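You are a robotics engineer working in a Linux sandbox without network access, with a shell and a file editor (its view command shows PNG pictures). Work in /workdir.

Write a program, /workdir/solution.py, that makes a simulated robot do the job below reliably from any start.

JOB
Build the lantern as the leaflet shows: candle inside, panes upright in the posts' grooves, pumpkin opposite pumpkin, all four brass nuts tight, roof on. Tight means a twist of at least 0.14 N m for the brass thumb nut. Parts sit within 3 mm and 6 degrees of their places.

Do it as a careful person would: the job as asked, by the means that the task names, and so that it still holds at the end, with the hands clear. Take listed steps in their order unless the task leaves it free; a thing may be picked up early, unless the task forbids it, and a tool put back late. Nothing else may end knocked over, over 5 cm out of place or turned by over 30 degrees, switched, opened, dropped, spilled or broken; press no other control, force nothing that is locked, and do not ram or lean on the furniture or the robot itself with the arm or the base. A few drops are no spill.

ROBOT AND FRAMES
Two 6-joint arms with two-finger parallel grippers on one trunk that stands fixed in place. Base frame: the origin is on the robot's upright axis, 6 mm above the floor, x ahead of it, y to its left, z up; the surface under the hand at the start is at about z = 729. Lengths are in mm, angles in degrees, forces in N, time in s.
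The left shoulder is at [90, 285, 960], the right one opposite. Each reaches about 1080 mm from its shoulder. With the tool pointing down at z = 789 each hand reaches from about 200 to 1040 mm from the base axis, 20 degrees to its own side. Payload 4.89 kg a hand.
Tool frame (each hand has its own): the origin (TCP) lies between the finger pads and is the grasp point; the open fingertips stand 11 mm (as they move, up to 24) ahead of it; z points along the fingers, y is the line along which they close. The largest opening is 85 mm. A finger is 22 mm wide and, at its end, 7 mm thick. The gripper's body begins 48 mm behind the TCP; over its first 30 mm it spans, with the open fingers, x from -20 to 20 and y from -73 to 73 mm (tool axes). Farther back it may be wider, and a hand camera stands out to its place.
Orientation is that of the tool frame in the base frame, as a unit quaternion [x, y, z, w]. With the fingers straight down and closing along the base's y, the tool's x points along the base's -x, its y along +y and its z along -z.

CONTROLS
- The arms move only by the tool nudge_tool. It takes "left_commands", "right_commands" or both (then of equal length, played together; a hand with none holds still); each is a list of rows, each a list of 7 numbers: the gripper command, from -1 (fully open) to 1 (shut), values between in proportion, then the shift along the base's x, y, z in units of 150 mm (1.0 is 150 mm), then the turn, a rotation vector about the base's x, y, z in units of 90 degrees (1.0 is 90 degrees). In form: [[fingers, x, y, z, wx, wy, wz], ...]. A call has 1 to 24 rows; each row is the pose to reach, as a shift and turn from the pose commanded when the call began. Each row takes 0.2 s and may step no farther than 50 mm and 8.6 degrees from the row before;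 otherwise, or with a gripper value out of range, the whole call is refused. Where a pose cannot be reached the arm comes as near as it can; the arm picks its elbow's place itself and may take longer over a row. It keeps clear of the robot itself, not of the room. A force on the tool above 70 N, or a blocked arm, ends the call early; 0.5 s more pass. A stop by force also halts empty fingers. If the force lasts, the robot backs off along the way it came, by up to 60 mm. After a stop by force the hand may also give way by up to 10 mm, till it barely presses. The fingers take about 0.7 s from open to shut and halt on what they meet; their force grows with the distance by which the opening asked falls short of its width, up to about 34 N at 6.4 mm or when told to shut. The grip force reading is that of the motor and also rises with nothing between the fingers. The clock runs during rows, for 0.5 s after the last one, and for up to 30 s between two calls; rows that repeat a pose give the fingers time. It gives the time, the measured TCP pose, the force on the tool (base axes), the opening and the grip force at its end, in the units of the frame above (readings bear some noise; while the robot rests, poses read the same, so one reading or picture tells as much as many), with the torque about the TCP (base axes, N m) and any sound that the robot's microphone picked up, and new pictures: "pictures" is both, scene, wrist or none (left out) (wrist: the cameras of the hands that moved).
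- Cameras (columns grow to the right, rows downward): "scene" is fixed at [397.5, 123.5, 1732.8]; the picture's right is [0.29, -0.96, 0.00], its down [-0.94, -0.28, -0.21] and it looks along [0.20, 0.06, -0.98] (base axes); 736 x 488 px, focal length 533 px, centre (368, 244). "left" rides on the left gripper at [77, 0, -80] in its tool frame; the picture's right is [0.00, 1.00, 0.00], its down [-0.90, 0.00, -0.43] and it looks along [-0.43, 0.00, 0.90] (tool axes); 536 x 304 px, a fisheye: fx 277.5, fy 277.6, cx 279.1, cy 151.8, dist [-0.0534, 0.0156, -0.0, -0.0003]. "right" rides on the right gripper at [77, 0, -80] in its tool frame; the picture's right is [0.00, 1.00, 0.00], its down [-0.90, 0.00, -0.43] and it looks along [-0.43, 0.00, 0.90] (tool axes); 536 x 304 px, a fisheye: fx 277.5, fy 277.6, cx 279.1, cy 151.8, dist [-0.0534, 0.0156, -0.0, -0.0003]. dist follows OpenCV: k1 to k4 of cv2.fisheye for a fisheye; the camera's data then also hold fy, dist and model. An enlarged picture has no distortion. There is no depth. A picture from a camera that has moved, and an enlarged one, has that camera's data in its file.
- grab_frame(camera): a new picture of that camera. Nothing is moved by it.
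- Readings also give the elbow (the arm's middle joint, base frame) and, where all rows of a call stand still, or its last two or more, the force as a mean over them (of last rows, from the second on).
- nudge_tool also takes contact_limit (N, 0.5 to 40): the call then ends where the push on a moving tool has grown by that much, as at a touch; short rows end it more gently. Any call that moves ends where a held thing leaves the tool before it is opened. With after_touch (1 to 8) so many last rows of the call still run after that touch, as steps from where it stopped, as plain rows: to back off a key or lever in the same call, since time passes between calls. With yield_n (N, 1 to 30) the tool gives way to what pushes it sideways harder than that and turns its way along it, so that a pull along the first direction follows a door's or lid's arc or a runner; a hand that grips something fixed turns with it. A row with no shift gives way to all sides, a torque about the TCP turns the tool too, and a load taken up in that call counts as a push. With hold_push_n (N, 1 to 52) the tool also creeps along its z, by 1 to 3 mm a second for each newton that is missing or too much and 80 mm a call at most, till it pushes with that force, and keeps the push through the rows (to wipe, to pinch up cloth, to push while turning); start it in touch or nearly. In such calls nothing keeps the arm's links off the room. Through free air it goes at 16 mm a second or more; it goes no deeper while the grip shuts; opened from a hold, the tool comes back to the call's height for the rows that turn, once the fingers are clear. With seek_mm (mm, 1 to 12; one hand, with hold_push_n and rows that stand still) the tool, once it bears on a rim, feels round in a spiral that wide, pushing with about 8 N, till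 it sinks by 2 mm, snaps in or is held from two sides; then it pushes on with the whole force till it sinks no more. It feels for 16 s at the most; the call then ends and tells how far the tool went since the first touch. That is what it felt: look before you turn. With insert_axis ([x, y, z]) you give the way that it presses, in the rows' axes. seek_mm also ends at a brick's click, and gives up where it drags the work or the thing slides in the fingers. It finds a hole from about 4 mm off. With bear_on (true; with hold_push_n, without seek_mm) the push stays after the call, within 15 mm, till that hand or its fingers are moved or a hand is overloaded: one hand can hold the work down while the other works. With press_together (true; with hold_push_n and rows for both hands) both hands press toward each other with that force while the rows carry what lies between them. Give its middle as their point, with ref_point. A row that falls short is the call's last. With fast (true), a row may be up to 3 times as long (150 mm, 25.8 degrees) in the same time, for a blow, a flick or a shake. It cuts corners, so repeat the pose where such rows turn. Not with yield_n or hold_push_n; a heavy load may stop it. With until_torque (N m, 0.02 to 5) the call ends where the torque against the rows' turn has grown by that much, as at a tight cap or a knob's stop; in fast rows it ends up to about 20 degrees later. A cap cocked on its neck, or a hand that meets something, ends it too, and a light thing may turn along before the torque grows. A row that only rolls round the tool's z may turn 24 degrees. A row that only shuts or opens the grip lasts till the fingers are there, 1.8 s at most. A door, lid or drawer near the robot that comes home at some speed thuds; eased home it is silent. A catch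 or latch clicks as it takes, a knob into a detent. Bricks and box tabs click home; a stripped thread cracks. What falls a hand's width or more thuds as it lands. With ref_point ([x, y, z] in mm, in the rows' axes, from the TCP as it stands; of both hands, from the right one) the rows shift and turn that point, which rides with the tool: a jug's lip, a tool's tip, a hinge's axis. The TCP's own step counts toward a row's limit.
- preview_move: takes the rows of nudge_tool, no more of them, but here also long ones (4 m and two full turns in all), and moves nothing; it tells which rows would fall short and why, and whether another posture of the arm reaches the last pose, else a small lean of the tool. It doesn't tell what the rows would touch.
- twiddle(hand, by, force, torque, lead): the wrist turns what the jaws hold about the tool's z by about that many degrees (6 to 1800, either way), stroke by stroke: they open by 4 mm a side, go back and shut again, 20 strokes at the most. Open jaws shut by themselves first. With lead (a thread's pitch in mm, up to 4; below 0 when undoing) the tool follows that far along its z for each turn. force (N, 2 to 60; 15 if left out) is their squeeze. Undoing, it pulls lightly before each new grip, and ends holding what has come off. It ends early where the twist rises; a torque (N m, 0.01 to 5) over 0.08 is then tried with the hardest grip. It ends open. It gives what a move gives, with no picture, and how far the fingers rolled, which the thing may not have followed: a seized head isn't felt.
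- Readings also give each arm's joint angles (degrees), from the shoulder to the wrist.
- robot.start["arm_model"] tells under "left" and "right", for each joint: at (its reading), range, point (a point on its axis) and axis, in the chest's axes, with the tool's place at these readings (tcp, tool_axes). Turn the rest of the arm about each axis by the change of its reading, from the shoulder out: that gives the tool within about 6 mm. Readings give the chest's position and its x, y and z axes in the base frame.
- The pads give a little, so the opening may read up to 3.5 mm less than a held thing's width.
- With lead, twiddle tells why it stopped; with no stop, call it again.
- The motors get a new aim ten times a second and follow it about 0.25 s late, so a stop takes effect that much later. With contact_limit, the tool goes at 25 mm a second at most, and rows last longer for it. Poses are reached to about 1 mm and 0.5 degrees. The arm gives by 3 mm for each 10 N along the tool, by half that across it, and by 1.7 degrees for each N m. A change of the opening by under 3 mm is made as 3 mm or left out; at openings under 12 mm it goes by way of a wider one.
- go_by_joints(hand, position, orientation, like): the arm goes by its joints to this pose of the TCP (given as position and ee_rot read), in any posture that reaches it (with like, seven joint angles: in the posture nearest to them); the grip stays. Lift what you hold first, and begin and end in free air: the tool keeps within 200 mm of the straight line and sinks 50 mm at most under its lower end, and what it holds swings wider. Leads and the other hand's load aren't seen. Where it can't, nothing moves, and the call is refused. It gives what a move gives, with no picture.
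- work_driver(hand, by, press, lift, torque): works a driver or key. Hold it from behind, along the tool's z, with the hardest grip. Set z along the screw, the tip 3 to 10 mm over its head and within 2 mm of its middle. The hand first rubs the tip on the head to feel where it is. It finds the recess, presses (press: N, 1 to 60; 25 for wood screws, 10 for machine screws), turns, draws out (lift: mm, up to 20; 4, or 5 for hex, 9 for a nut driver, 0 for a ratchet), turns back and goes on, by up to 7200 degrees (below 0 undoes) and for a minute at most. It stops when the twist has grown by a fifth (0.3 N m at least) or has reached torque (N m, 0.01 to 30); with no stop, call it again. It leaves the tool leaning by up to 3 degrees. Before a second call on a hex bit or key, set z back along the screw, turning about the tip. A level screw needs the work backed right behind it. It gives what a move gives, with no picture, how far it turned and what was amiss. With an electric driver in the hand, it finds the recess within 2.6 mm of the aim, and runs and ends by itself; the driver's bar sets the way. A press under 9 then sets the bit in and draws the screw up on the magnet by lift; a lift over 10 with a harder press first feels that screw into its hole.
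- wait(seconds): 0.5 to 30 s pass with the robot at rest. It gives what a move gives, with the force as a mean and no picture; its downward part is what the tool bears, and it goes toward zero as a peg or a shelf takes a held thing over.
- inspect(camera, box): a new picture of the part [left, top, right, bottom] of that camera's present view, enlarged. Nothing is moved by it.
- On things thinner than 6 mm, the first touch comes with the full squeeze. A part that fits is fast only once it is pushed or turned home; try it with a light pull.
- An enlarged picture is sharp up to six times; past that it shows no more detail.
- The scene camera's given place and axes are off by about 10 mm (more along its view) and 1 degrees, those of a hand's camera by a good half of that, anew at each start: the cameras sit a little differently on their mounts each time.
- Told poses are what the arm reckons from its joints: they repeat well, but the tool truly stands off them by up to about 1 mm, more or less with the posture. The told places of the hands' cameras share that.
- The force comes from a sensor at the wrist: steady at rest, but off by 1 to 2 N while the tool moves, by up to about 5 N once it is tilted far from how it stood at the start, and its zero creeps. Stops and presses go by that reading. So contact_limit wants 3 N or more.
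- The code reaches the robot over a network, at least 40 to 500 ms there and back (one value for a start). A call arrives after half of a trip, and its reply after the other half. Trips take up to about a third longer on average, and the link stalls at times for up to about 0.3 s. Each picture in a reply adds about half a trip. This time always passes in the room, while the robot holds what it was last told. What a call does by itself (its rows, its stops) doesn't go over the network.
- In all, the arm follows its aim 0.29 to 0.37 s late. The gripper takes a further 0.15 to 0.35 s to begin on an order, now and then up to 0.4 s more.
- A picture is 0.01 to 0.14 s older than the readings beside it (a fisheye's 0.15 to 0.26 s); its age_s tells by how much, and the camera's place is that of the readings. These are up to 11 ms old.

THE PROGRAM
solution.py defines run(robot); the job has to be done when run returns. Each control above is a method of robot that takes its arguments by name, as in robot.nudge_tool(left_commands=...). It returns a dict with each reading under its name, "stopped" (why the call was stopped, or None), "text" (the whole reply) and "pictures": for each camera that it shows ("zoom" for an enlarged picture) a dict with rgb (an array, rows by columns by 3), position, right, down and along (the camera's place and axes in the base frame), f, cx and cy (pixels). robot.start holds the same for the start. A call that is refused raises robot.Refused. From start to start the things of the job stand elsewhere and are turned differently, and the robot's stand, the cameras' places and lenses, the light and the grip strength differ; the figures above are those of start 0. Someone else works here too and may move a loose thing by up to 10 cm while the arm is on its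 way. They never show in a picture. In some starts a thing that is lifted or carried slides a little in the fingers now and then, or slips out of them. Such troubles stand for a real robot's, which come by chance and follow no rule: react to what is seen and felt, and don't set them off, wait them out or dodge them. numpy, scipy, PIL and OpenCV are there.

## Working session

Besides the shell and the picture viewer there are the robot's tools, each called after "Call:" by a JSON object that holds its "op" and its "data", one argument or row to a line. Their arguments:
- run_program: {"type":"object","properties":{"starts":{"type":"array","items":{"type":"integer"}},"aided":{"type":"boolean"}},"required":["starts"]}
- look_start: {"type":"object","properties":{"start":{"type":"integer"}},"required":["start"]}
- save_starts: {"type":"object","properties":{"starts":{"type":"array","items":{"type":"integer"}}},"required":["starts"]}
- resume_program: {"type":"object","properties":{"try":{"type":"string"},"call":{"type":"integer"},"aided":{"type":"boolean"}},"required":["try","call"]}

Start 0 reads:
clock: 0.0
left_position: [614.3, 403.7, 1073.1]
left_ee_rot: [0.0, 1.0, 0.0, 0.0]
left_ft_force: [0.0, 0.0, 0.0]
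left_ft_torque: [0.0, 0.0, 0.0]
left_width: 85.0
left_grasp_force: 0.0
left_joint angles: [-12.4, 6.9, 0.0, 92.9, 99.8, 90.0, -12.3]
left_elbow: [112.1, 424.0, 1382.0]
right_position: [559.4, -37.5, 1065.6]
right_ee_rot: [0.001, 1.0, 0.0, 0.0]
right_ft_force: [0.0, 0.0, 0.0]
right_ft_torque: [0.0, 0.0, 0.0]
right_width: 85.0
right_grasp_force: 0.0
right_joint angles: [25.2, 17.4, 0.0, 81.1, 98.5, 90.0, 25.2]
right_elbow: [172.0, -359.9, 1365.9]
chest position: [-0.0, 0.2, 960.0]
chest axes: [[1.0, -0.0004, 0.0], [0.0004, 1.0, 0.0], [0.0, 0.0, 1.0]]
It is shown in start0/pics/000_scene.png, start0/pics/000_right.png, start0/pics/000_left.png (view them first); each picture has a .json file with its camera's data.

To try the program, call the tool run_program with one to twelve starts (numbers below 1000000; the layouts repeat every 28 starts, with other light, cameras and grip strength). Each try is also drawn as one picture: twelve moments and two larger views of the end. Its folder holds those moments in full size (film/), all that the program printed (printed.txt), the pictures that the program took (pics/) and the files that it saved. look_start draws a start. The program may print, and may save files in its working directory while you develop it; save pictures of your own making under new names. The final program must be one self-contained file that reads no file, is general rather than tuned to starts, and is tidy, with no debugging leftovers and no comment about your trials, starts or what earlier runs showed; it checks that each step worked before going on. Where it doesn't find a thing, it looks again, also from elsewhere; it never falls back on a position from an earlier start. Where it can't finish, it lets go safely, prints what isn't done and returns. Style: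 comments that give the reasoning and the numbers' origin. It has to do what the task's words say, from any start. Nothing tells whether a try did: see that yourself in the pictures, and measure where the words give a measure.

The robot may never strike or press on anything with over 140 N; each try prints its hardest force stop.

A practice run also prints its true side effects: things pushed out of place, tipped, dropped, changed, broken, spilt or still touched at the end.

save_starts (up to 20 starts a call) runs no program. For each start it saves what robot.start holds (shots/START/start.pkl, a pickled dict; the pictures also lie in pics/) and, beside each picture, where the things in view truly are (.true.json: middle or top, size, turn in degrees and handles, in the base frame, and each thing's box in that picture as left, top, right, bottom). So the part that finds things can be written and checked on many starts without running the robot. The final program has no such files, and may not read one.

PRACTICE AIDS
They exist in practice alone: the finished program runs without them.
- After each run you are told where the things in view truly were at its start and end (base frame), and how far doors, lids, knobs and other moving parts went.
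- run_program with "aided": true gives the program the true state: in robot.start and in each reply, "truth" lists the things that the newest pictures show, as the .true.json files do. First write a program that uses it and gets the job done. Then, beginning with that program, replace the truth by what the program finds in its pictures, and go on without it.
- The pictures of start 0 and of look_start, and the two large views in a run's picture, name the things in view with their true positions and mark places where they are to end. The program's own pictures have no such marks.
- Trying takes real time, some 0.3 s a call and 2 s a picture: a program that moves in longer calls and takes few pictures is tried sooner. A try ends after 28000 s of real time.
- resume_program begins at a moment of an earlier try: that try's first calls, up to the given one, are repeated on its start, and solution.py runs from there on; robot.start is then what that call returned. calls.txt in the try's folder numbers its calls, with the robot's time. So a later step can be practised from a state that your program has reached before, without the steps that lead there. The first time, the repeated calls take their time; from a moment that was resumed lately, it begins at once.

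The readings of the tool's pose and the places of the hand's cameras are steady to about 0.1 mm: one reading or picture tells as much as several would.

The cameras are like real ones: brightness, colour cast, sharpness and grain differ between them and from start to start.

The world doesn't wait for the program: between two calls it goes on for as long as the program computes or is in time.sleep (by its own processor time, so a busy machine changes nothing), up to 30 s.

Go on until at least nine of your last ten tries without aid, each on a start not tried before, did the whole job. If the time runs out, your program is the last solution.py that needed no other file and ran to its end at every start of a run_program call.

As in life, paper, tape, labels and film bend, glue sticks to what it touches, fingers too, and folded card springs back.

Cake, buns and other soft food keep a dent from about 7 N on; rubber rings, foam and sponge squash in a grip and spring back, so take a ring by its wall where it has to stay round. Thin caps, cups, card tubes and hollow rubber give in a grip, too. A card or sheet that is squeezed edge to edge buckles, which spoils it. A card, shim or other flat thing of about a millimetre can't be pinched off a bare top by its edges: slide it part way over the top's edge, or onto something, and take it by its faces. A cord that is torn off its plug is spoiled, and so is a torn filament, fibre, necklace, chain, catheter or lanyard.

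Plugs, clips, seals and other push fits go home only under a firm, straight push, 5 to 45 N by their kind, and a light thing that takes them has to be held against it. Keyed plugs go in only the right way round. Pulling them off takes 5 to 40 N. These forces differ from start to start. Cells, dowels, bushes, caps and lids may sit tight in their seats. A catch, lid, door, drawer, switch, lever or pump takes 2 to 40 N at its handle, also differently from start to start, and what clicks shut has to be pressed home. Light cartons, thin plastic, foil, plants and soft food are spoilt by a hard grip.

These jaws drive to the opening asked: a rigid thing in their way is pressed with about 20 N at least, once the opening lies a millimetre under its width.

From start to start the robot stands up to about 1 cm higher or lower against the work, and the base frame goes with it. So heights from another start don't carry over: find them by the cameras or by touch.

```bash
cd /workdir && ls -laR . | head -50 && cat start0/pics/*.json; nproc; free -g; python3 -c "import cv2,numpy,scipy;print(cv2.__version__,numpy.__version__,scipy.__version__)"
```

```text
.:
total 16
drwxr-xr-x  4 agent agent 4096 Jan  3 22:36 .
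drwxr-xr-x 22 root  root  4096 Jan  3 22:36 ..
drwxr-xr-x  2 agent agent 4096 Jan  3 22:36 pics
drwxr-xr-x  3 agent agent 4096 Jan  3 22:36 start0

./pics:
total 8
drwxr-xr-x 2 agent agent 4096 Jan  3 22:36 .
drwxr-xr-x 4 agent agent 4096 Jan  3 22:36 ..

./start0:
total 12
drwxr-xr-x 3 agent agent 4096 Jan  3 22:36 .
drwxr-xr-x 4 agent agent 4096 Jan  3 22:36 ..
drwxr-xr-x 2 agent agent 4096 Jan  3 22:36 pics

./start0/pics:
total 1092
drwxr-xr-x 2 agent agent   4096 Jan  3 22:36 .
drwxr-xr-x 3 agent agent   4096 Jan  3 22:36 ..
-rw-r--r-- 1 agent agent    269 Jan  1  1970 000_left.json
-rw-r--r-- 1 agent agent 245052 Jan  1  1970 000_left.png
-rw-r--r-- 1 agent agent    270 Jan  1  1970 000_right.json
-rw-r--r-- 1 agent agent 259580 Jan  1  1970 000_right.png
-rw-r--r-- 1 agent agent    194 Jan  1  1970 000_scene.json
-rw-r--r-- 1 agent agent 587574 Jan  1  1970 000_scene.png
{"position": [536.6, 403.9, 1152.9], "right": [0.0001, 1.0, -0.0006], "down": [0.9027, 0.0002, 0.4304], "along": [0.4304, -0.0007, -0.9027], "f": 277.5, "cx": 279.1, "cy": 151.8, "fy": 277.6, "dist": [-0.0534, 0.0156, -0.0, -0.0003], "model": "fisheye", "age_s": 0.179}{"position": [481.6, -37.7, 1145.6], "right": [0.0016, 1.0, -0.0001], "down": [0.9026, -0.0014, 0.4304], "along": [0.4304, -0.0007, -0.9026], "f": 277.5, "cx": 279.1, "cy": 151.8, "fy": 277.6, "dist": [-0.0534, 0.0156, -0.0, -0.0003], "model": "fisheye", "age_s": 0.201}{"position": [397.5, 123.5, 1732.8], "right": [0.2899, -0.9571, 0.0], "down": [-0.935, -0.2832, -0.2136], "along": [0.2045, 0.0619, -0.9769], "f": 533.3, "cx": 368.0, "cy": 244.0, "age_s": 0.06}2
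               total        used        free      shared  buff/cache   available
Mem:               3           0           3           0           0           3
Swap:              0           0           0
4.12.0 2.3.5 1.16.1
```

View /workdir/start0/pics/000_scene.png

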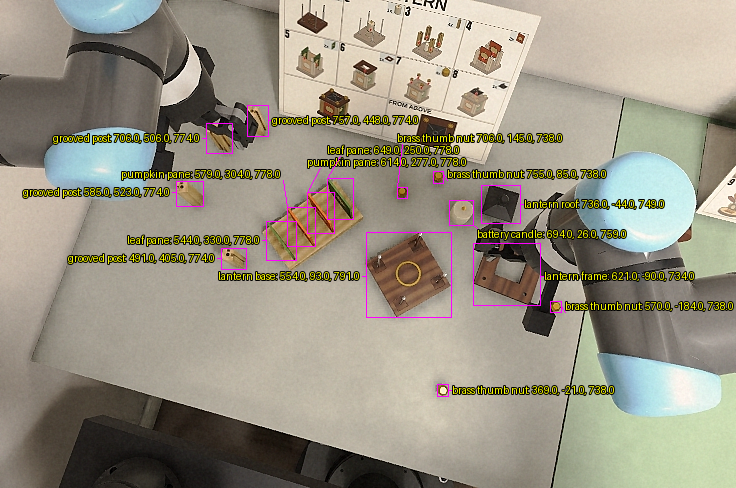

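View /workdir/start0/pics/000_right.png

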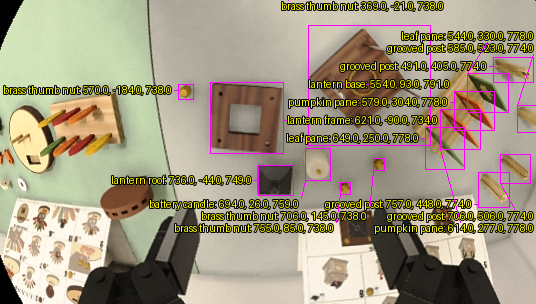

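View /workdir/start0/pics/000_left.png

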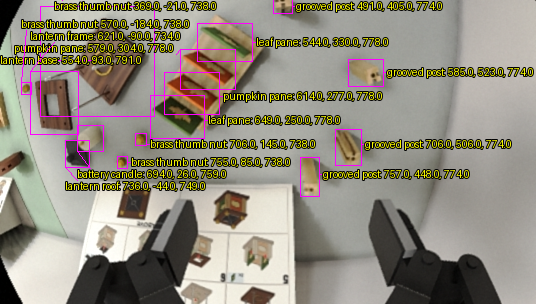

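Call:
{"op": "save_starts", "data": {
  "starts": [0,1,2,3,4,5,6,7,8,9,10,11,12,13,14,15,16,17,18,19]
}}

```text
shots/0: start.pkl, pics/000_scene.true.json, pics/000_right.true.json, pics/000_left.true.json
shots/1: start.pkl, pics/000_scene.true.json, pics/000_right.true.json, pics/000_left.true.json
shots/2: start.pkl, pics/000_scene.true.json, pics/000_right.true.json, pics/000_left.true.json
shots/3: start.pkl, pics/000_scene.true.json, pics/000_right.true.json, pics/000_left.true.json
shots/4: start.pkl, pics/000_scene.true.json, pics/000_right.true.json, pics/000_left.true.json
shots/5: start.pkl, pics/000_scene.true.json, pics/000_right.true.json, pics/000_left.true.json
shots/6: start.pkl, pics/000_scene.true.json, pics/000_right.true.json, pics/000_left.true.json
shots/7: start.pkl, pics/000_scene.true.json, pics/000_right.true.json, pics/000_left.true.json
shots/8: start.pkl, pics/000_scene.true.json, pics/000_right.true.json, pics/000_left.true.json
shots/9: start.pkl, pics/000_scene.true.json, pics/000_right.true.json, pics/000_left.true.json
shots/10: start.pkl, pics/000_scene.true.json, pics/000_right.true.json, pics/000_left.true.json
shots/11: start.pkl, pics/000_scene.true.json, pics/000_right.true.json, pics/000_left.true.json
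shots/12: start.pkl, pics/000_scene.true.json, pics/000_right.true.json, pics/000_left.true.json
shots/13: start.pkl, pics/000_scene.true.json, pics/000_right.true.json, pics/000_left.true.json
shots/14: start.pkl, pics/000_scene.true.json, pics/000_right.true.json, pics/000_left.true.json
shots/15: start.pkl, pics/000_scene.true.json, pics/000_right.true.json, pics/000_left.true.json
shots/16: start.pkl, pics/000_scene.true.json, pics/000_right.true.json, pics/000_left.true.json
shots/17: start.pkl, pics/000_scene.true.json, pics/000_right.true.json, pics/000_left.true.json
shots/18: start.pkl, pics/000_scene.true.json, pics/000_right.true.json, pics/000_left.true.json
shots/19: start.pkl, pics/000_scene.true.json, pics/000_right.true.json, pics/000_left.true.json
```

Call:
{"op": "save_starts", "data": {
  "starts": [20,21,22,23,24,25,26,27]
}}

```text
shots/20: start.pkl, pics/000_scene.true.json, pics/000_right.true.json, pics/000_left.true.json
shots/21: start.pkl, pics/000_scene.true.json, pics/000_right.true.json, pics/000_left.true.json
shots/22: start.pkl, pics/000_scene.true.json, pics/000_right.true.json, pics/000_left.true.json
shots/23: start.pkl, pics/000_scene.true.json, pics/000_right.true.json, pics/000_left.true.json
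shots/24: start.pkl, pics/000_scene.true.json, pics/000_right.true.json, pics/000_left.true.json
shots/25: start.pkl, pics/000_scene.true.json, pics/000_right.true.json, pics/000_left.true.json
shots/26: start.pkl, pics/000_scene.true.json, pics/000_right.true.json, pics/000_left.true.json
shots/27: start.pkl, pics/000_scene.true.json, pics/000_right.true.json, pics/000_left.true.json
```

```bash
cd /workdir && ls -la shots/0 shots/0/pics; cat shots/0/pics/000_scene.true.json; python3 -c "
import pickle
s=pickle.load(open('shots/0/start.pkl','rb'))
for k,v in s.items():
    if k=='pictures':
        for c,p in v.items(): print(c,{a:(b if a!='rgb' else b.shape) for a,b in p.items()})
    else: print(k,':',v)
"; pip list 2>/dev/null; which gcc g++ cc
```

```text
shots/0:
total 2024
drwxr-xr-x  3 agent agent    4096 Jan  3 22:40 .
drwxr-xr-x 30 agent agent    4096 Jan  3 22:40 ..
drwxr-xr-x  2 agent agent    4096 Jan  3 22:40 pics
-rw-r--r--  1 agent agent 2059990 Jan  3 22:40 start.pkl

shots/0/pics:
total 1072
drwxr-xr-x 2 agent agent   4096 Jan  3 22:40 .
drwxr-xr-x 3 agent agent   4096 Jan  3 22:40 ..
-rw-r--r-- 1 agent agent    269 Jan  1  1970 000_left.json
-rw-r--r-- 1 agent agent 223671 Jan  1  1970 000_left.png
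-rw-r--r-- 1 agent agent   2747 Jan  1  1970 000_left.true.json
-rw-r--r-- 1 agent agent    270 Jan  1  1970 000_right.json
-rw-r--r-- 1 agent agent 243296 Jan  1  1970 000_right.png
-rw-r--r-- 1 agent agent   2765 Jan  1  1970 000_right.true.json
-rw-r--r-- 1 agent agent    194 Jan  1  1970 000_scene.json
-rw-r--r-- 1 agent agent 591535 Jan  1  1970 000_scene.png
-rw-r--r-- 1 agent agent   2773 Jan  1  1970 000_scene.true.json
{"time_s": 0.0, "things": [{"name": "lantern base", "centre": [554.0, 93.0, 791.0], "size": [116.0, 116.0, 124.0], "yaw": -45.0, "tilt": 0, "foot_top_z": [729.0, 853.0], "box": [366, 232, 451, 317]}, {"name": "grooved post", "centre": [491.0, 405.0, 774.0], "size": [20.0, 20.0, 90.0], "yaw": -82.0, "tilt": 0, "foot_top_z": [729.0, 819.0], "box": [221, 248, 246, 269]}, {"name": "grooved post", "centre": [585.0, 523.0, 774.0], "size": [20.0, 20.0, 90.0], "yaw": 22.0, "tilt": 0, "foot_top_z": [729.0, 819.0], "box": [176, 181, 203, 206]}, {"name": "grooved post", "centre": [757.0, 448.0, 774.0], "size": [20.0, 20.0, 90.0], "yaw": -89.0, "tilt": 0, "foot_top_z": [729.0, 819.0], "box": [247, 105, 268, 136]}, {"name": "grooved post", "centre": [706.0, 506.0, 774.0], "size": [20.0, 20.0, 90.0], "yaw": 177.0, "tilt": 0, "foot_top_z": [729.0, 819.0], "box": [206, 123, 232, 153]}, {"name": "pumpkin pane", "centre": [579.0, 304.0, 778.0], "size": [69.0, 4.0, 86.0], "yaw": -127.0, "tilt": 0, "foot_top_z": [735.0, 821.0], "box": [287, 207, 315, 246]}, {"name": "leaf pane", "centre": [544.0, 330.0, 778.0], "size": [69.0, 4.0, 86.0], "yaw": -127.0, "tilt": 0, "foot_top_z": [735.0, 821.0], "box": [266, 221, 296, 260]}, {"name": "pumpkin pane", "centre": [614.0, 277.0, 778.0], "size": [69.0, 4.0, 86.0], "yaw": -127.0, "tilt": 0, "foot_top_z": [735.0, 821.0], "box":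 [307, 192, 334, 233]}, {"name": "leaf pane", "centre": [649.0, 250.0, 778.0], "size": [69.0, 4.0, 86.0], "yaw": -127.0, "tilt": 0, "foot_top_z": [735.0, 821.0], "box": [327, 178, 353, 219]}, {"name": "battery candle", "centre": [694.0, 26.0, 759.0], "size": [38.0, 38.0, 61.0], "yaw": 180.0, "tilt": 0, "foot_top_z": [729.0, 790.0], "box": [449, 200, 473, 225]}, {"name": "lantern frame", "centre": [621.0, -90.0, 734.0], "size": [110.0, 110.0, 10.0], "yaw": -6.0, "tilt": 0, "foot_top_z": [729.0, 739.0], "box": [473, 243, 540, 305]}, {"name": "lantern roof", "centre": [736.0, -44.0, 749.0], "size": [60.0, 60.0, 41.0], "yaw": 88.0, "tilt": 0, "foot_top_z": [729.0, 770.0], "box": [481, 185, 520, 223]}, {"name": "brass thumb nut", "centre": [706.0, 145.0, 738.0], "size": [20.0, 20.0, 19.0], "yaw": -146.0, "tilt": 0, "foot_top_z": [729.0, 748.0], "box": [397, 187, 407, 198]}, {"name": "brass thumb nut", "centre": [369.0, -21.0, 738.0], "size": [20.0, 20.0, 19.0], "yaw": -86.0, "tilt": 0, "foot_top_z": [729.0, 748.0], "box": [437, 384, 448, 396]}, {"name": "brass thumb nut", "centre": [570.0, -184.0, 738.0], "size": [20.0, 20.0, 19.0], "yaw": 92.0, "tilt": 0, "foot_top_z": [729.0, 748.0], "box": [550, 301, 561, 312]}, {"name": "brass thumb nut", "centre": [755.0, 85.0, 738.0], "size": [20.0, 20.0, 19.0], "yaw": -169.0, "tilt": 0, "foot_top_z": [729.0, 748.0], "box": [433, 171, 443, 183]}]}stopped : None
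text : clock: 0.0
left_position: [614.3, 403.7, 1073.1]
left_ee_rot: [0.0, 1.0, 0.0, 0.0]
left_ft_force: [0.0, 0.0, 0.0]
left_ft_torque: [0.0, 0.0, 0.0]
left_width: 85.0
left_grasp_force: 0.0
left_joint angles: [-12.4, 6.9, 0.0, 92.9, 99.8, 90.0, -12.3]
left_elbow: [112.1, 424.0, 1382.0]
right_position: [559.4, -37.5, 1065.6]
right_ee_rot: [0.001, 1.0, 0.0, 0.0]
right_ft_force: [0.0, 0.0, 0.0]
right_ft_torque: [0.0, 0.0, 0.0]
right_width: 85.0
right_grasp_force: 0.0
right_joint angles: [25.2, 17.4, 0.0, 81.1, 98.5, 90.0, 25.2]
right_elbow: [172.0, -359.9, 1365.9]
chest position: [-0.0, 0.2, 960.0]
chest axes: [[1.0, -0.0004, 0.0], [0.0004, 1.0, 0.0], [0.0, 0.0, 1.0]]
clock : 0.0
left_position : [614.3, 403.7, 1073.1]
left_ee_rot : [0.0, 1.0, 0.0, 0.0]
left_ft_force : [0.0, 0.0, 0.0]
left_ft_torque : [0.0, 0.0, 0.0]
left_width : 85.0
left_grasp_force : 0.0
left_joint angles : [-12.4, 6.9, 0.0, 92.9, 99.8, 90.0, -12.3]
left_elbow : [112.1, 424.0, 1382.0]
right_position : [559.4, -37.5, 1065.6]
right_ee_rot : [0.001, 1.0, 0.0, 0.0]
right_ft_force : [0.0, 0.0, 0.0]
right_ft_torque : [0.0, 0.0, 0.0]
right_width : 85.0
right_grasp_force : 0.0
right_joint angles : [25.2, 17.4, 0.0, 81.1, 98.5, 90.0, 25.2]
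right_elbow : [172.0, -359.9, 1365.9]
chest position : [-0.0, 0.2, 960.0]
chest axes : [[1.0, -0.0004, 0.0], [0.0004, 1.0, 0.0], [0.0, 0.0, 1.0]]
scene {'position': array([ 397.5,  123.5, 1732.8]), 'right': array([ 0.2899, -0.9571,  0.    ]), 'down': array([-0.935 , -0.2832, -0.2136]), 'along': array([ 0.2045,  0.0619, -0.9769]), 'f': 533.3, 'cx': 368.0, 'cy': 244.0, 'age_s': 0.06, 'rgb': (488, 736, 3)}
right {'position': array([ 481.6,  -37.7, 1145.6]), 'right': array([ 1.6e-03,  1.0e+00, -1.0e-04]), 'down': array([ 0.9026, -0.0014,  0.4304]), 'along': array([ 4.304e-01, -7.000e-04, -9.026e-01]), 'f': 277.5, 'cx': 279.1, 'cy': 151.8, 'fy': 277.6, 'dist': array([-0.0534,  0.0156, -0.    , -0.0003]), 'model': 'fisheye', 'age_s': 0.201, 'rgb': (304, 536, 3)}
left {'position': array([ 536.6,  403.9, 1152.9]), 'right': array([ 1.e-04,  1.e+00, -6.e-04]), 'down': array([9.027e-01, 2.000e-04, 4.304e-01]), 'along': array([ 4.304e-01, -7.000e-04, -9.027e-01]), 'f': 277.5, 'cx': 279.1, 'cy': 151.8, 'fy': 277.6, 'dist': array([-0.0534,  0.0156, -0.    , -0.0003]), 'model': 'fisheye', 'age_s': 0.179, 'rgb': (304, 536, 3)}
arm_model : {'left': {'at': [-12.35, 6.94, 0.0, 92.87, 99.8, 89.98, -12.32], 'range': [[-170.0, 170.0], [-95.0, 112.0], [0.0, 0.0], [2.0, 164.0], [-66.0, 273.0], [-170.0, 170.0], [-175.0, 175.0]], 'point': [[60.0, 420.0, 0.0], [89.5, 285.2, 0.0], [89.5, 285.2, 0.0], [111.7, 424.1, 421.9], [489.0, 506.8, 355.1], [516.2, 382.7, 355.1], [613.9, 404.1, 255.1]], 'axis': [[0.0, 0.0, -1.0], [-0.2139, 0.9769, 0.0], [0.0, 0.0, 0.0], [-0.2139, 0.9769, 0.0], [0.2139, -0.9769, 0.0], [0.9769, 0.2139, -0.0001], [0.0, 0.0004, 1.0]], 'slides': [False, False, False, False, False, False, False], 'tcp': [613.9, 404.0, 113.0], 'tool_axes': [[-1.0, -0.0005, 0.0], [-0.0005, 1.0, -0.0004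], [0.0, -0.0004, -1.0]]}, 'right': {'at': [25.16, 17.39, 0.0, 81.1, 98.5, 89.99, 25.2], 'range': [[-170.0, 170.0], [-95.0, 112.0], [0.0, 0.0], [2.0, 164.0], [-66.0, 273.0], [-170.0, 170.0], [-175.0, 175.0]], 'point': [[60.0, -420.0, 0.0], [1.3, -295.1, 0.0], [1.3, -295.1, 0.0], [172.0, -359.7, 405.6], [522.9, -194.8, 347.7], [468.9, -79.9, 347.7], [559.4, -37.3, 247.7]], 'axis': [[0.0, 0.0, 1.0], [-0.4252, 0.9051, 0.0], [0.0, 0.0, 0.0], [-0.4252, 0.9051, 0.0], [0.4252, -0.9051, 0.0], [-0.9051, -0.4252, -0.0002], [0.0001, 0.0002, -1.0]], 'slides': [False, False, False, False, False, False, False], 'tcp': [559.4, -37.3, 105.7], 'tool_axes': [[-1.0, 0.0006, -0.0001], [0.0006, 1.0, 0.0002], [0.0001, 0.0002, -1.0]]}}which: no gcc in (/usr/local/sbin:/usr/local/bin:/usr/sbin:/usr/bin:/sbin:/bin)
which: no g++ in (/usr/local/sbin:/usr/local/bin:/usr/sbin:/usr/bin:/sbin:/bin)
which: no cc in (/usr/local/sbin:/usr/local/bin:/usr/sbin:/usr/bin:/sbin:/bin)
```

```bash
cd /workdir && mkdir -p dev tmp && cat > dev/montage.py <<'E'
import sys,cv2,numpy as np
def montage(ims,cols,scale=1.0):
    ims=[cv2.resize(i,None,fx=scale,fy=scale,interpolation=cv2.INTER_AREA if scale<1 else cv2.INTER_CUBIC) for i in ims]
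    h=max(i.shape[0] for i in ims);w=max(i.shape[1] for i in ims)
    rows=(len(ims)+cols-1)//cols
    out=np.zeros((rows*h,cols*w,3),np.uint8)
    for k,i in enumerate(ims):
        out[(k//cols)*h:(k//cols)*h+i.shape[0],(k%cols)*w:(k%cols)*w+i.shape[1]]=i
    return out
if __name__=='__main__':
    out,cols,scale=sys.argv[1],int(sys.argv[2]),float(sys.argv[3])
    cv2.imwrite(out,montage([cv2.imread(f) for f in sys.argv[4:]],cols,scale))
E
python3 dev/montage.py tmp/m1.png 2 1 shots/{0,1,2,3,4,5}/pics/000_scene.png
python3 - <<'E'
import json,pickle
for s in range(28):
    seen={}
    for c in ['scene','left','right']:
        for t in json.load(open(f'/workdir/shots/{s}/pics/000_{c}.true.json'))['things']:
            seen[(t['name'],tuple(t.get('centre',t.get('top'))))]=t
    st=pickle.load(open(f'/workdir/shots/{s}/start.pkl','rb'))
    print(s,len(seen),st['left_position'],st['right_position'],st['pictures']['scene']['position'],st['pictures']['scene']['f'], st['pictures']['left']['f'])
    print('   ',' '.join(f"{k[0].split()[-1] if 'pane' not in k[0] else k[0][:4]}({k[1][0]:.0f},{k[1][1]:.0f},{t['foot_top_z'][0]:.0f}|{t['yaw']:.0f}{'' if t['tilt']==0 else ' T%d'%t['tilt']})" for k,t in sorted(seen.items())))
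E
```

```text
0 16 [614.3, 403.7, 1073.1] [559.4, -37.5, 1065.6] [ 397.5  123.5 1732.8] 533.3 277.5
    candle(694,26,729|180) nut(369,-21,729|-86) nut(570,-184,729|92) nut(706,145,729|-146) nut(755,85,729|-169) post(491,405,729|-82) post(585,523,729|22) post(706,506,729|177) post(757,448,729|-89) base(554,93,729|-45) frame(621,-90,729|-6) roof(736,-44,729|88) leaf(544,330,735|-127) leaf(649,250,735|-127) pump(579,304,735|-127) pump(614,277,735|-127)
1 16 [686.6, 380.3, 1009.8] [546.8, -123.4, 994.3] [ 346.9  116.8 1743.8] 654.6 277.5
    candle(575,-216,733|-77) nut(516,-192,733|-168) nut(547,26,733|85) nut(709,-85,733|62) nut(729,19,733|-99) post(487,408,733|-109) post(493,462,733|-27) post(531,404,733|155) post(593,405,733|-60) base(654,109,733|-89) frame(577,-71,733|103) roof(442,69,733|138) leaf(587,301,739|-112) leaf(709,252,739|-112) pump(628,285,739|-112) pump(669,268,739|-112)
2 16 [527.8, 378.9, 1052.9] [645.0, -54.4, 974.6] [ 254.4   61.2 1705.7] 474.6 277.5
    candle(478,-54,728|45) nut(399,-112,728|-103) nut(403,90,728|-16) nut(656,63,728|38) nut(741,52,728|45) post(486,522,728|-22) post(504,438,728|-85) post(600,483,728|-94) post(658,554,728|-152) base(564,176,728|41) frame(612,-51,728|-75) roof(702,160,728|30) leaf(481,324,734|-82) leaf(612,343,734|-82) pump(525,330,734|-82) pump(568,337,734|-82)
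3 16 [520.6, 372.1, 1063.0] [559.2, -38.4, 1001.2] [ 129.9 -433.2 1171.6] 665.5 277.5
    candle(827,-60,729|35) nut(484,-3,729|-68) nut(646,-54,729|53) nut(660,145,729|-93) nut(760,-25,729|26) post(460,476,729|11) post(528,541,729|-55) post(605,526,729|-49) post(657,524,729|143) base(644,253,729|-15) frame(618,42,729|-93) roof(744,96,729|142) leaf(565,416,735|-96) leaf(696,403,735|-96) pump(609,412,735|-96) pump(653,407,735|-96)
4 16 [493.6, 504.3, 1083.6] [559.6, 11.7, 978.2] [ 371.3  245.8 1708. ] 670.4 277.5
    candle(624,115,737|17) nut(458,39,737|-15) nut(466,-41,737|42) nut(662,-2,737|-120) nut(724,-92,737|-67) post(500,482,737|47) post(655,412,737|-101) post(659,516,737|-178) post(720,509,737|-47) base(615,243,737|-85) frame(461,162,737|-74) roof(580,29,737|56) leaf(459,401,743|-89) leaf(591,403,743|-89) pump(503,402,743|-89) pump(547,403,743|-89)
5 16 [534.6, 385.0, 1008.9] [699.4, -201.9, 999.5] [ 399.   -97.3 1728.6] 620.1 277.5
    candle(623,-62,737|-24) nut(459,91,737|35) nut(524,-205,737|0) nut(586,1,737|-86) nut(667,-250,737|5) post(461,225,737|-115) post(505,314,737|28) post(553,383,737|-61) post(716,398,737|135) base(659,117,737|-2) frame(494,-112,737|-179) roof(736,2,737|86) leaf(572,285,743|-93) leaf(704,279,743|-93) pump(616,283,743|-93) pump(660,281,743|-93)
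6 16 [528.4, 187.0, 994.3] [656.1, -390.5, 1049.8] [ 179.4 -215.5 2075.2] 670.4 277.5
    candle(597,-202,741|-130) nut(593,-56,741|-149) nut(722,-13,741|32) nut(757,-251,741|111) nut(874,-182,741|104) post(582,434,741|157) post(628,438,741|-20) post(661,271,741|-62) post(710,304,741|-110) base(478,-160,741|-166) frame(448,-323,741|179) roof(685,-164,741|-34) leaf(534,127,747|-62) leaf(650,190,747|-62) pump(573,148,747|-62) pump(611,169,747|-62)
7 16 [452.5, 403.8, 994.8] [560.2, -16.9, 1064.8] [ 393.9  453.4 1771.9] 670.3 277.5
    candle(533,207,738|-125) nut(417,42,738|-73) nut(506,12,738|174) nut(734,100,738|112) nut(743,15,738|120) post(573,396,738|-109) post(585,447,738|-110) post(597,528,738|31) post(775,546,738|-176) base(697,231,738|127) frame(637,55,738|-82) roof(515,-96,738|123) leaf(647,403,744|-78) leaf(776,430,744|-78) pump(690,412,744|-78) pump(733,421,744|-78)
8 16 [552.2, 283.8, 1023.9] [590.5, -185.5, 1033.8] [ 386.3   27.  1706.2] 635.0 277.5
    candle(717,-170,727|-40) nut(519,-241,727|151) nut(638,-1,727|-52) nut(671,-229,727|55) nut(745,-102,727|-132) post(525,431,727|-10) post(559,379,727|-99) post(653,382,727|-93) post(712,296,727|154) base(704,94,727|168) frame(422,-52,727|-38) roof(608,-83,727|39) leaf(484,252,733|-78) leaf(613,279,733|-78) pump(527,261,733|-78) pump(570,270,733|-78)
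9 16 [525.5, 362.4, 1075.4] [559.9, -32.5, 1029.8] [ 187.    57.8 1678.6] 531.6 277.5
    candle(631,-164,742|154) nut(461,177,742|141) nut(519,67,742|-108) nut(614,53,742|-82) nut(672,-23,742|32) post(515,404,742|-105) post(519,467,742|-12) post(640,415,742|138) post(741,408,742|-103) base(602,155,742|94) frame(512,-78,742|-81) roof(717,58,742|-2) leaf(557,283,748|-71) leaf(682,326,748|-71) pump(599,297,748|-71) pump(640,312,748|-71)
10 16 [439.4, 406.6, 1022.0] [557.7, -57.4, 1065.3] [ 407.1 -490.4 1346.6] 670.4 277.5
    candle(729,-23,743|-19) nut(664,104,743|-49) nut(673,-31,743|-127) nut(759,100,743|-69) nut(803,-100,743|16) post(551,451,743|-72) post(589,590,743|-169) post(607,539,743|26) post(818,494,743|-101) base(666,223,743|-86) frame(491,39,743|-119) roof(491,206,743|-121) leaf(522,357,749|-90) leaf(654,356,749|-90) pump(566,357,749|-90) pump(610,357,749|-90)
11 16 [648.9, 468.5, 995.7] [656.1, -187.3, 1021.1] [ 369.3  299.5 1691. ] 614.4 277.5
    candle(750,-56,729|109) nut(422,-14,729|-166) nut(576,-142,729|-158) nut(686,-107,729|19) nut(746,-3,729|0) post(559,418,729|-68) post(612,425,729|-27) post(748,430,729|-147) post(755,366,729|-86) base(536,116,729|-154) frame(578,-56,729|-89) roof(682,205,729|70) leaf(562,311,735|-86) leaf(694,319,735|-86) pump(606,314,735|-86) pump(650,317,735|-86)
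12 16 [557.4, 493.5, 1038.6] [559.5, -33.4, 1076.5] [ 163.7  318.5 1763.3] 670.4 277.5
    candle(400,16,729|-48) nut(385,73,729|-25) nut(498,-11,729|27) nut(508,247,729|-120) nut(793,-69,729|177) post(508,447,729|-27) post(531,368,729|-113) post(577,467,729|-106) post(823,476,729|168) base(655,220,729|10) frame(677,13,729|-64) roof(859,-73,729|-96) leaf(587,359,735|-80) leaf(717,383,735|-80) pump(630,367,735|-80) pump(674,375,735|-80)
13 16 [647.8, 408.3, 1002.1] [604.6, -112.6, 1008.3] [ 320.1  166.4 1708. ] 610.2 277.5
    candle(841,-112,731|-164) nut(522,197,731|133) nut(580,-140,731|-9) nut(636,-73,731|126) nut(732,-119,731|-85) post(565,463,731|-83) post(647,427,731|-66) post(717,376,731|17) post(729,433,731|-166) base(693,157,731|54) frame(470,30,731|107) roof(749,21,731|178) leaf(506,312,737|-76) leaf(635,344,737|-76) pump(549,323,737|-76) pump(592,333,737|-76)
14 16 [648.6, 455.3, 1025.6] [560.4, -5.8, 1005.1] [ 366.9  248.7 1746.6] 589.5 277.5
    candle(755,64,732|49) nut(661,128,732|-40) nut(727,-98,732|-153) nut(774,214,732|-70) nut(812,-30,732|134) post(501,325,732|-63) post(509,535,732|-6) post(590,489,732|-178) post(654,496,732|-65) base(528,209,732|-99) frame(529,7,732|-35) roof(671,42,732|65) leaf(561,347,738|-67) leaf(683,399,738|-67) pump(602,365,738|-67) pump(642,382,738|-67)
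15 16 [632.4, 465.2, 998.9] [547.4, -121.0, 1080.1] [ 310.   108.7 1756.1] 591.6 277.5
    candle(542,-173,735|11) nut(603,-15,735|-34) nut(645,136,735|113) nut(660,-106,735|46) nut(692,108,735|31) post(548,441,735|-89) post(582,520,735|-6) post(668,460,735|-101) post(825,491,735|172) base(537,141,735|-117) frame(460,-18,735|-106) roof(690,-34,735|111) leaf(606,332,741|-102) leaf(735,303,741|-102) pump(649,322,741|-102) pump(692,313,741|-102)
16 16 [475.2, 512.8, 1053.3] [557.6, -55.5, 1046.2] [ 310.7  153.1 1802.4] 590.4 277.5
    candle(501,97,744|82) nut(453,5,744|147) nut(642,130,744|-104) nut(704,48,744|-138) nut(745,-117,744|27) post(483,434,744|-78) post(486,492,744|-4) post(575,609,744|171) post(687,480,744|-70) base(474,266,744|138) frame(654,263,744|97) roof(614,40,744|-6) leaf(584,401,750|-86) leaf(715,409,750|-86) pump(627,404,750|-86) pump(671,407,750|-86)
17 16 [531.9, 574.4, 1006.6] [560.3, -7.2, 1030.9] [ 225.8  317.7 1727.5] 655.8 277.5
    candle(716,294,727|167) nut(593,15,727|-123) nut(656,-68,727|0) nut(709,-146,727|-41) nut(722,120,727|-112) post(501,526,727|45) post(540,448,727|-74) post(582,462,727|-101) post(640,464,727|177) base(560,151,727|-148) frame(431,-85,727|32) roof(801,-95,727|-48) leaf(509,297,733|-90) leaf(641,298,733|-90) pump(553,297,733|-90) pump(597,298,733|-90)
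18 16 [653.9, 458.9, 1027.4] [557.8, -52.2, 1061.7] [ 263.6  194.3 1767.7] 670.4 277.5
    candle(703,183,732|-144) nut(466,0,732|38) nut(479,-128,732|-108) nut(585,-115,732|-131) nut(772,-123,732|122) post(498,424,732|-82) post(618,611,732|146) post(698,577,732|19) post(727,465,732|-86) base(576,216,732|114) frame(602,-23,732|1) roof(721,7,732|-168) leaf(573,358,738|-86) leaf(704,366,738|-86) pump(617,360,738|-86) pump(661,363,738|-86)
19 16 [572.5, 338.5, 1036.1] [557.2, -65.8, 1076.9] [ 350.1   33.7 1766.7] 586.3 277.5
    candle(777,-76,737|-107) nut(473,52,737|112) nut(485,181,737|-54) nut(566,-162,737|98) nut(723,-72,737|173) post(562,329,737|-54) post(579,400,737|-4) post(620,462,737|-100) post(803,487,737|-169) base(695,177,737|-12) frame(614,-29,737|-78) roof(751,41,737|26) leaf(628,372,743|-87) leaf(760,379,743|-87) pump(672,375,743|-87) pump(716,377,743|-87)
20 16 [447.3, 421.9, 1033.7] [559.0, -42.5, 1060.0] [ 437.6 -689.7 1051.2] 636.0 277.5
    candle(434,197,726|169) nut(460,-1,726|-38) nut(471,-113,726|131) nut(540,152,726|97) nut(855,-60,726|-127) post(452,557,726|-22) post(618,494,726|-66) post(713,491,726|-76) post(740,563,726|-163) base(657,218,726|-169) frame(604,44,726|-88) roof(750,5,726|67) leaf(539,365,732|-74) leaf(665,401,732|-74) pump(581,377,732|-74) pump(623,389,732|-74)
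21 16 [485.6, 345.4, 1017.1] [597.2, -42.0, 1016.2] [ 242.   -17.1 1745.9] 468.5 277.5
    candle(715,293,741|20) nut(477,-81,741|108) nut(536,-59,741|-66) nut(723,-145,741|171) nut(801,-86,741|17) post(468,494,741|-77) post(533,530,741|-44) post(686,438,741|28) post(753,575,741|-171) base(674,30,741|-103) frame(389,127,741|-144) roof(613,-96,741|-90) leaf(496,356,747|-65) leaf(616,412,747|-65) pump(536,375,747|-65) pump(576,393,747|-65)
22 16 [537.1, 480.0, 1063.2] [560.4, -18.1, 973.5] [ 272.5  216.6 1706. ] 670.4 277.5
    candle(749,109,730|-150) nut(564,-131,730|11) nut(614,-23,730|70) nut(661,3,730|130) nut(679,-118,730|-117) post(518,566,730|14) post(560,469,730|-83) post(682,514,730|-70) post(691,473,730|-155) base(567,238,730|14) frame(450,28,730|-32) roof(658,96,730|76) leaf(527,382,736|-84) leaf(659,395,736|-84) pump(571,386,736|-84) pump(615,391,736|-84)
23 16 [524.0, 467.8, 1063.7] [560.3, -30.1, 1064.2] [ 297.1  159.9 1766.3] 670.4 277.5
    candle(737,72,745|177) nut(498,194,745|-126) nut(569,225,745|-122) nut(809,23,745|-107) nut(821,-103,745|-98) post(481,522,745|24) post(501,424,745|-62) post(656,506,745|-95) post(801,552,745|-149) base(690,240,745|103) frame(636,26,745|175) roof(473,-7,745|43) leaf(573,397,751|-96) leaf(704,384,751|-96) pump(617,393,751|-96) pump(661,388,751|-96)
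24 16 [384.6, 520.7, 1085.9] [559.8, 27.3, 1049.2] [ 450.2  407.9 1773.8] 635.0 277.5
    candle(839,272,736|94) nut(634,141,736|62) nut(813,149,736|116) nut(889,94,736|158) nut(896,483,736|-12) post(772,798,736|14) post(783,726,736|-81) post(880,731,736|165) post(919,604,736|-67) base(749,478,736|85) frame(662,264,736|-97) roof(616,78,736|-105) leaf(716,617,742|-99) leaf(846,596,742|-99) pump(759,610,742|-99) pump(803,603,742|-99)
25 16 [583.3, 325.1, 1010.4] [540.4, -149.1, 1050.0] [ 318.5  153.9 1784.3] 621.7 277.5
    candle(554,-183,734|-7) nut(629,37,734|9) nut(651,-118,734|-97) nut(679,-54,734|104) nut(750,-35,734|81) post(498,528,734|-16) post(557,476,734|-83) post(742,565,734|168) post(753,521,734|-99) base(587,190,734|-51) frame(528,-48,734|82) roof(739,219,734|22) leaf(582,370,740|-90) leaf(714,370,740|-90) pump(626,370,740|-90) pump(670,370,740|-90)
26 16 [612.9, 327.5, 986.2] [666.4, -220.6, 1010.5] [  46.7 -877.4 1179.2] 670.4 277.5
    candle(633,-24,742|-63) nut(645,-124,742|65) nut(698,229,742|-54) nut(718,-13,742|-80) nut(748,-84,742|-176) post(488,402,742|-60) post(534,374,742|34) post(580,395,742|-111) post(658,492,742|-151) base(616,119,742|-64) frame(469,-59,742|-148) roof(534,-185,742|78) leaf(618,311,748|-89) leaf(750,312,748|-89) pump(662,312,748|-89) pump(706,312,748|-89)
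27 16 [596.6, 350.0, 1078.0] [542.7, -140.4, 982.4] [ 268.8   53.6 1826.1] 622.0 277.5
    candle(489,-197,737|24) nut(580,-88,737|4) nut(630,-34,737|30) nut(655,-158,737|3) nut(659,63,737|-80) post(467,420,737|1) post(536,439,737|-150) post(583,372,737|-75) post(595,329,737|-85) base(521,76,737|30) frame(808,-212,737|141) roof(509,-73,737|122) leaf(565,233,743|-95) leaf(696,221,743|-95) pump(609,229,743|-95) pump(652,225,743|-95)
```

View /workdir/tmp/m1.png

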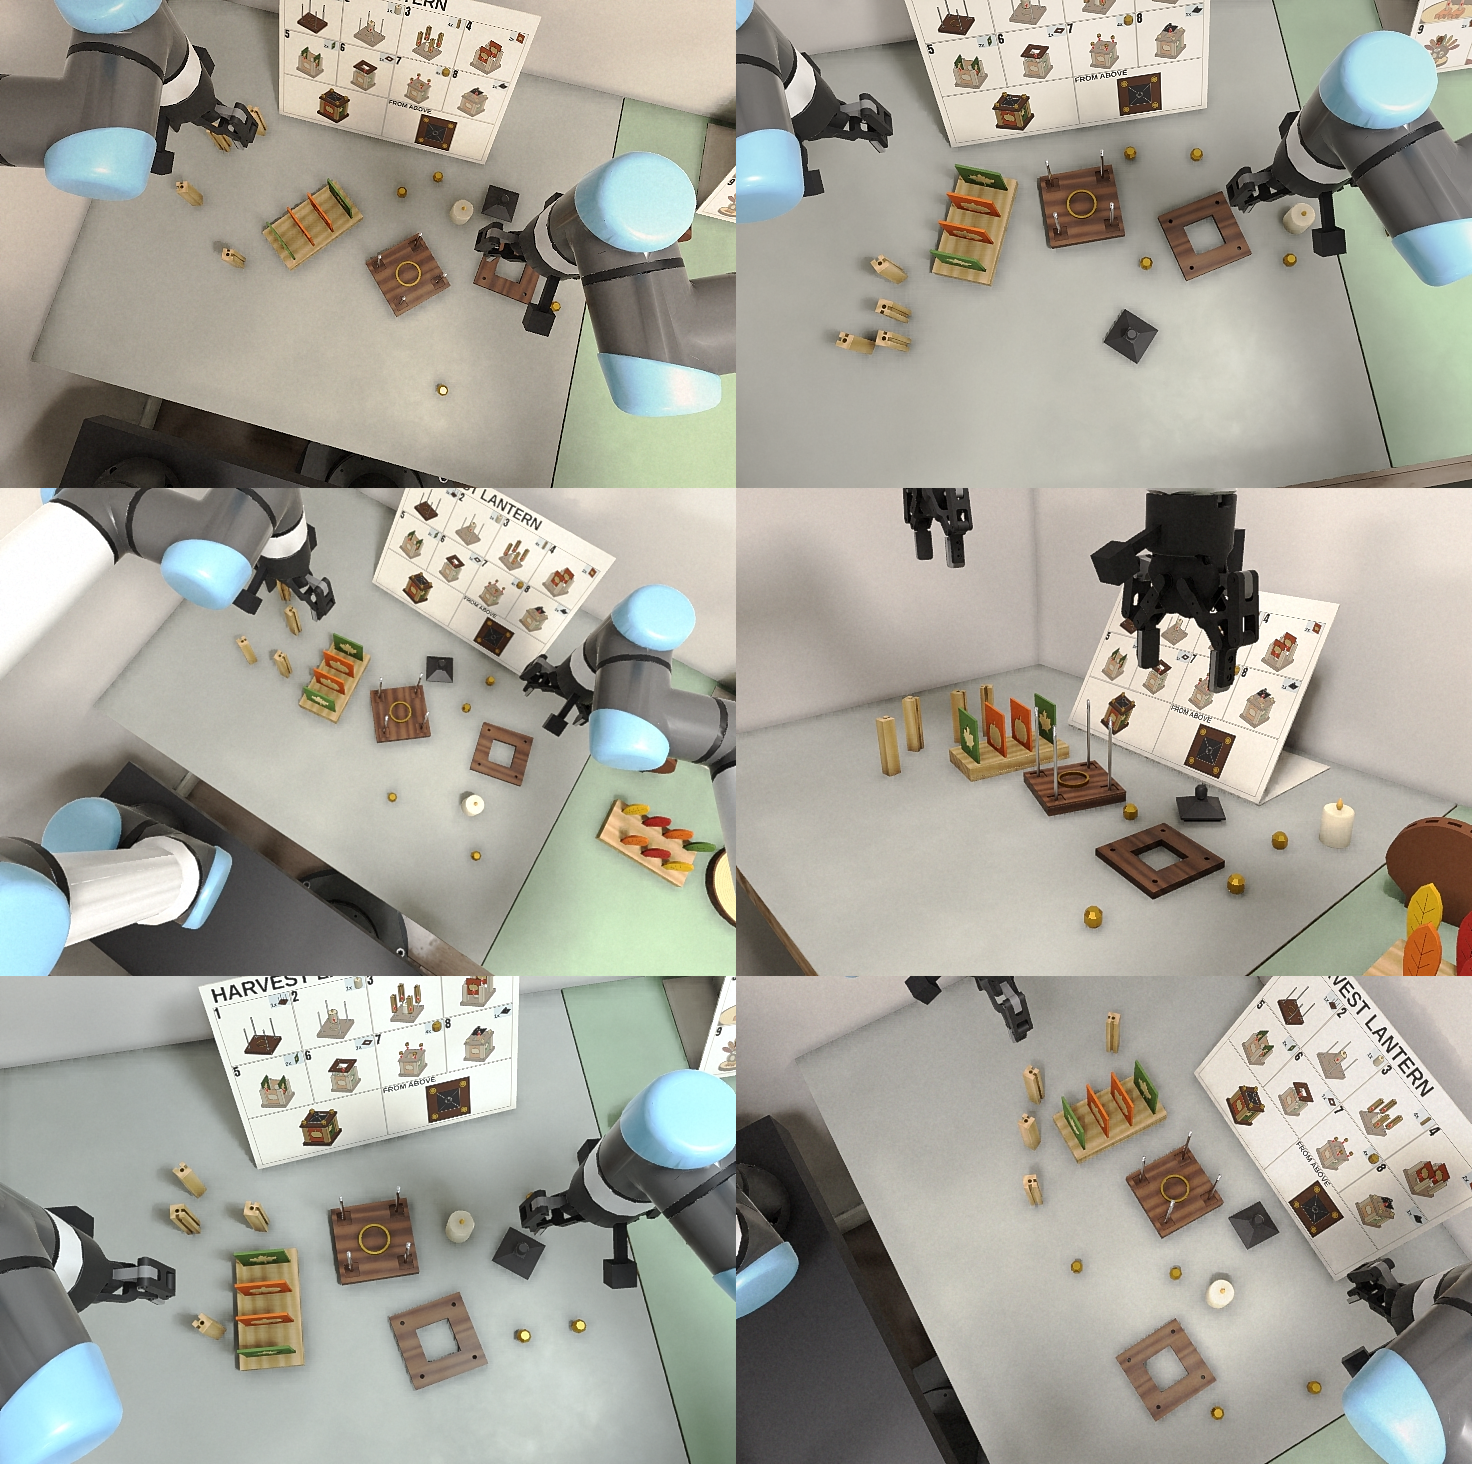

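```bash
cd /workdir && python3 dev/montage.py tmp/m1.png 3 0.8 shots/{6,7,8,9,10,11,12,13,14,15,16,17}/pics/000_scene.png;  python3 dev/montage.py tmp/m2.png 3 0.8 shots/{18,19,20,21,22,23,24,25,26,27}/pics/000_scene.png
```

```text
(no output)
```

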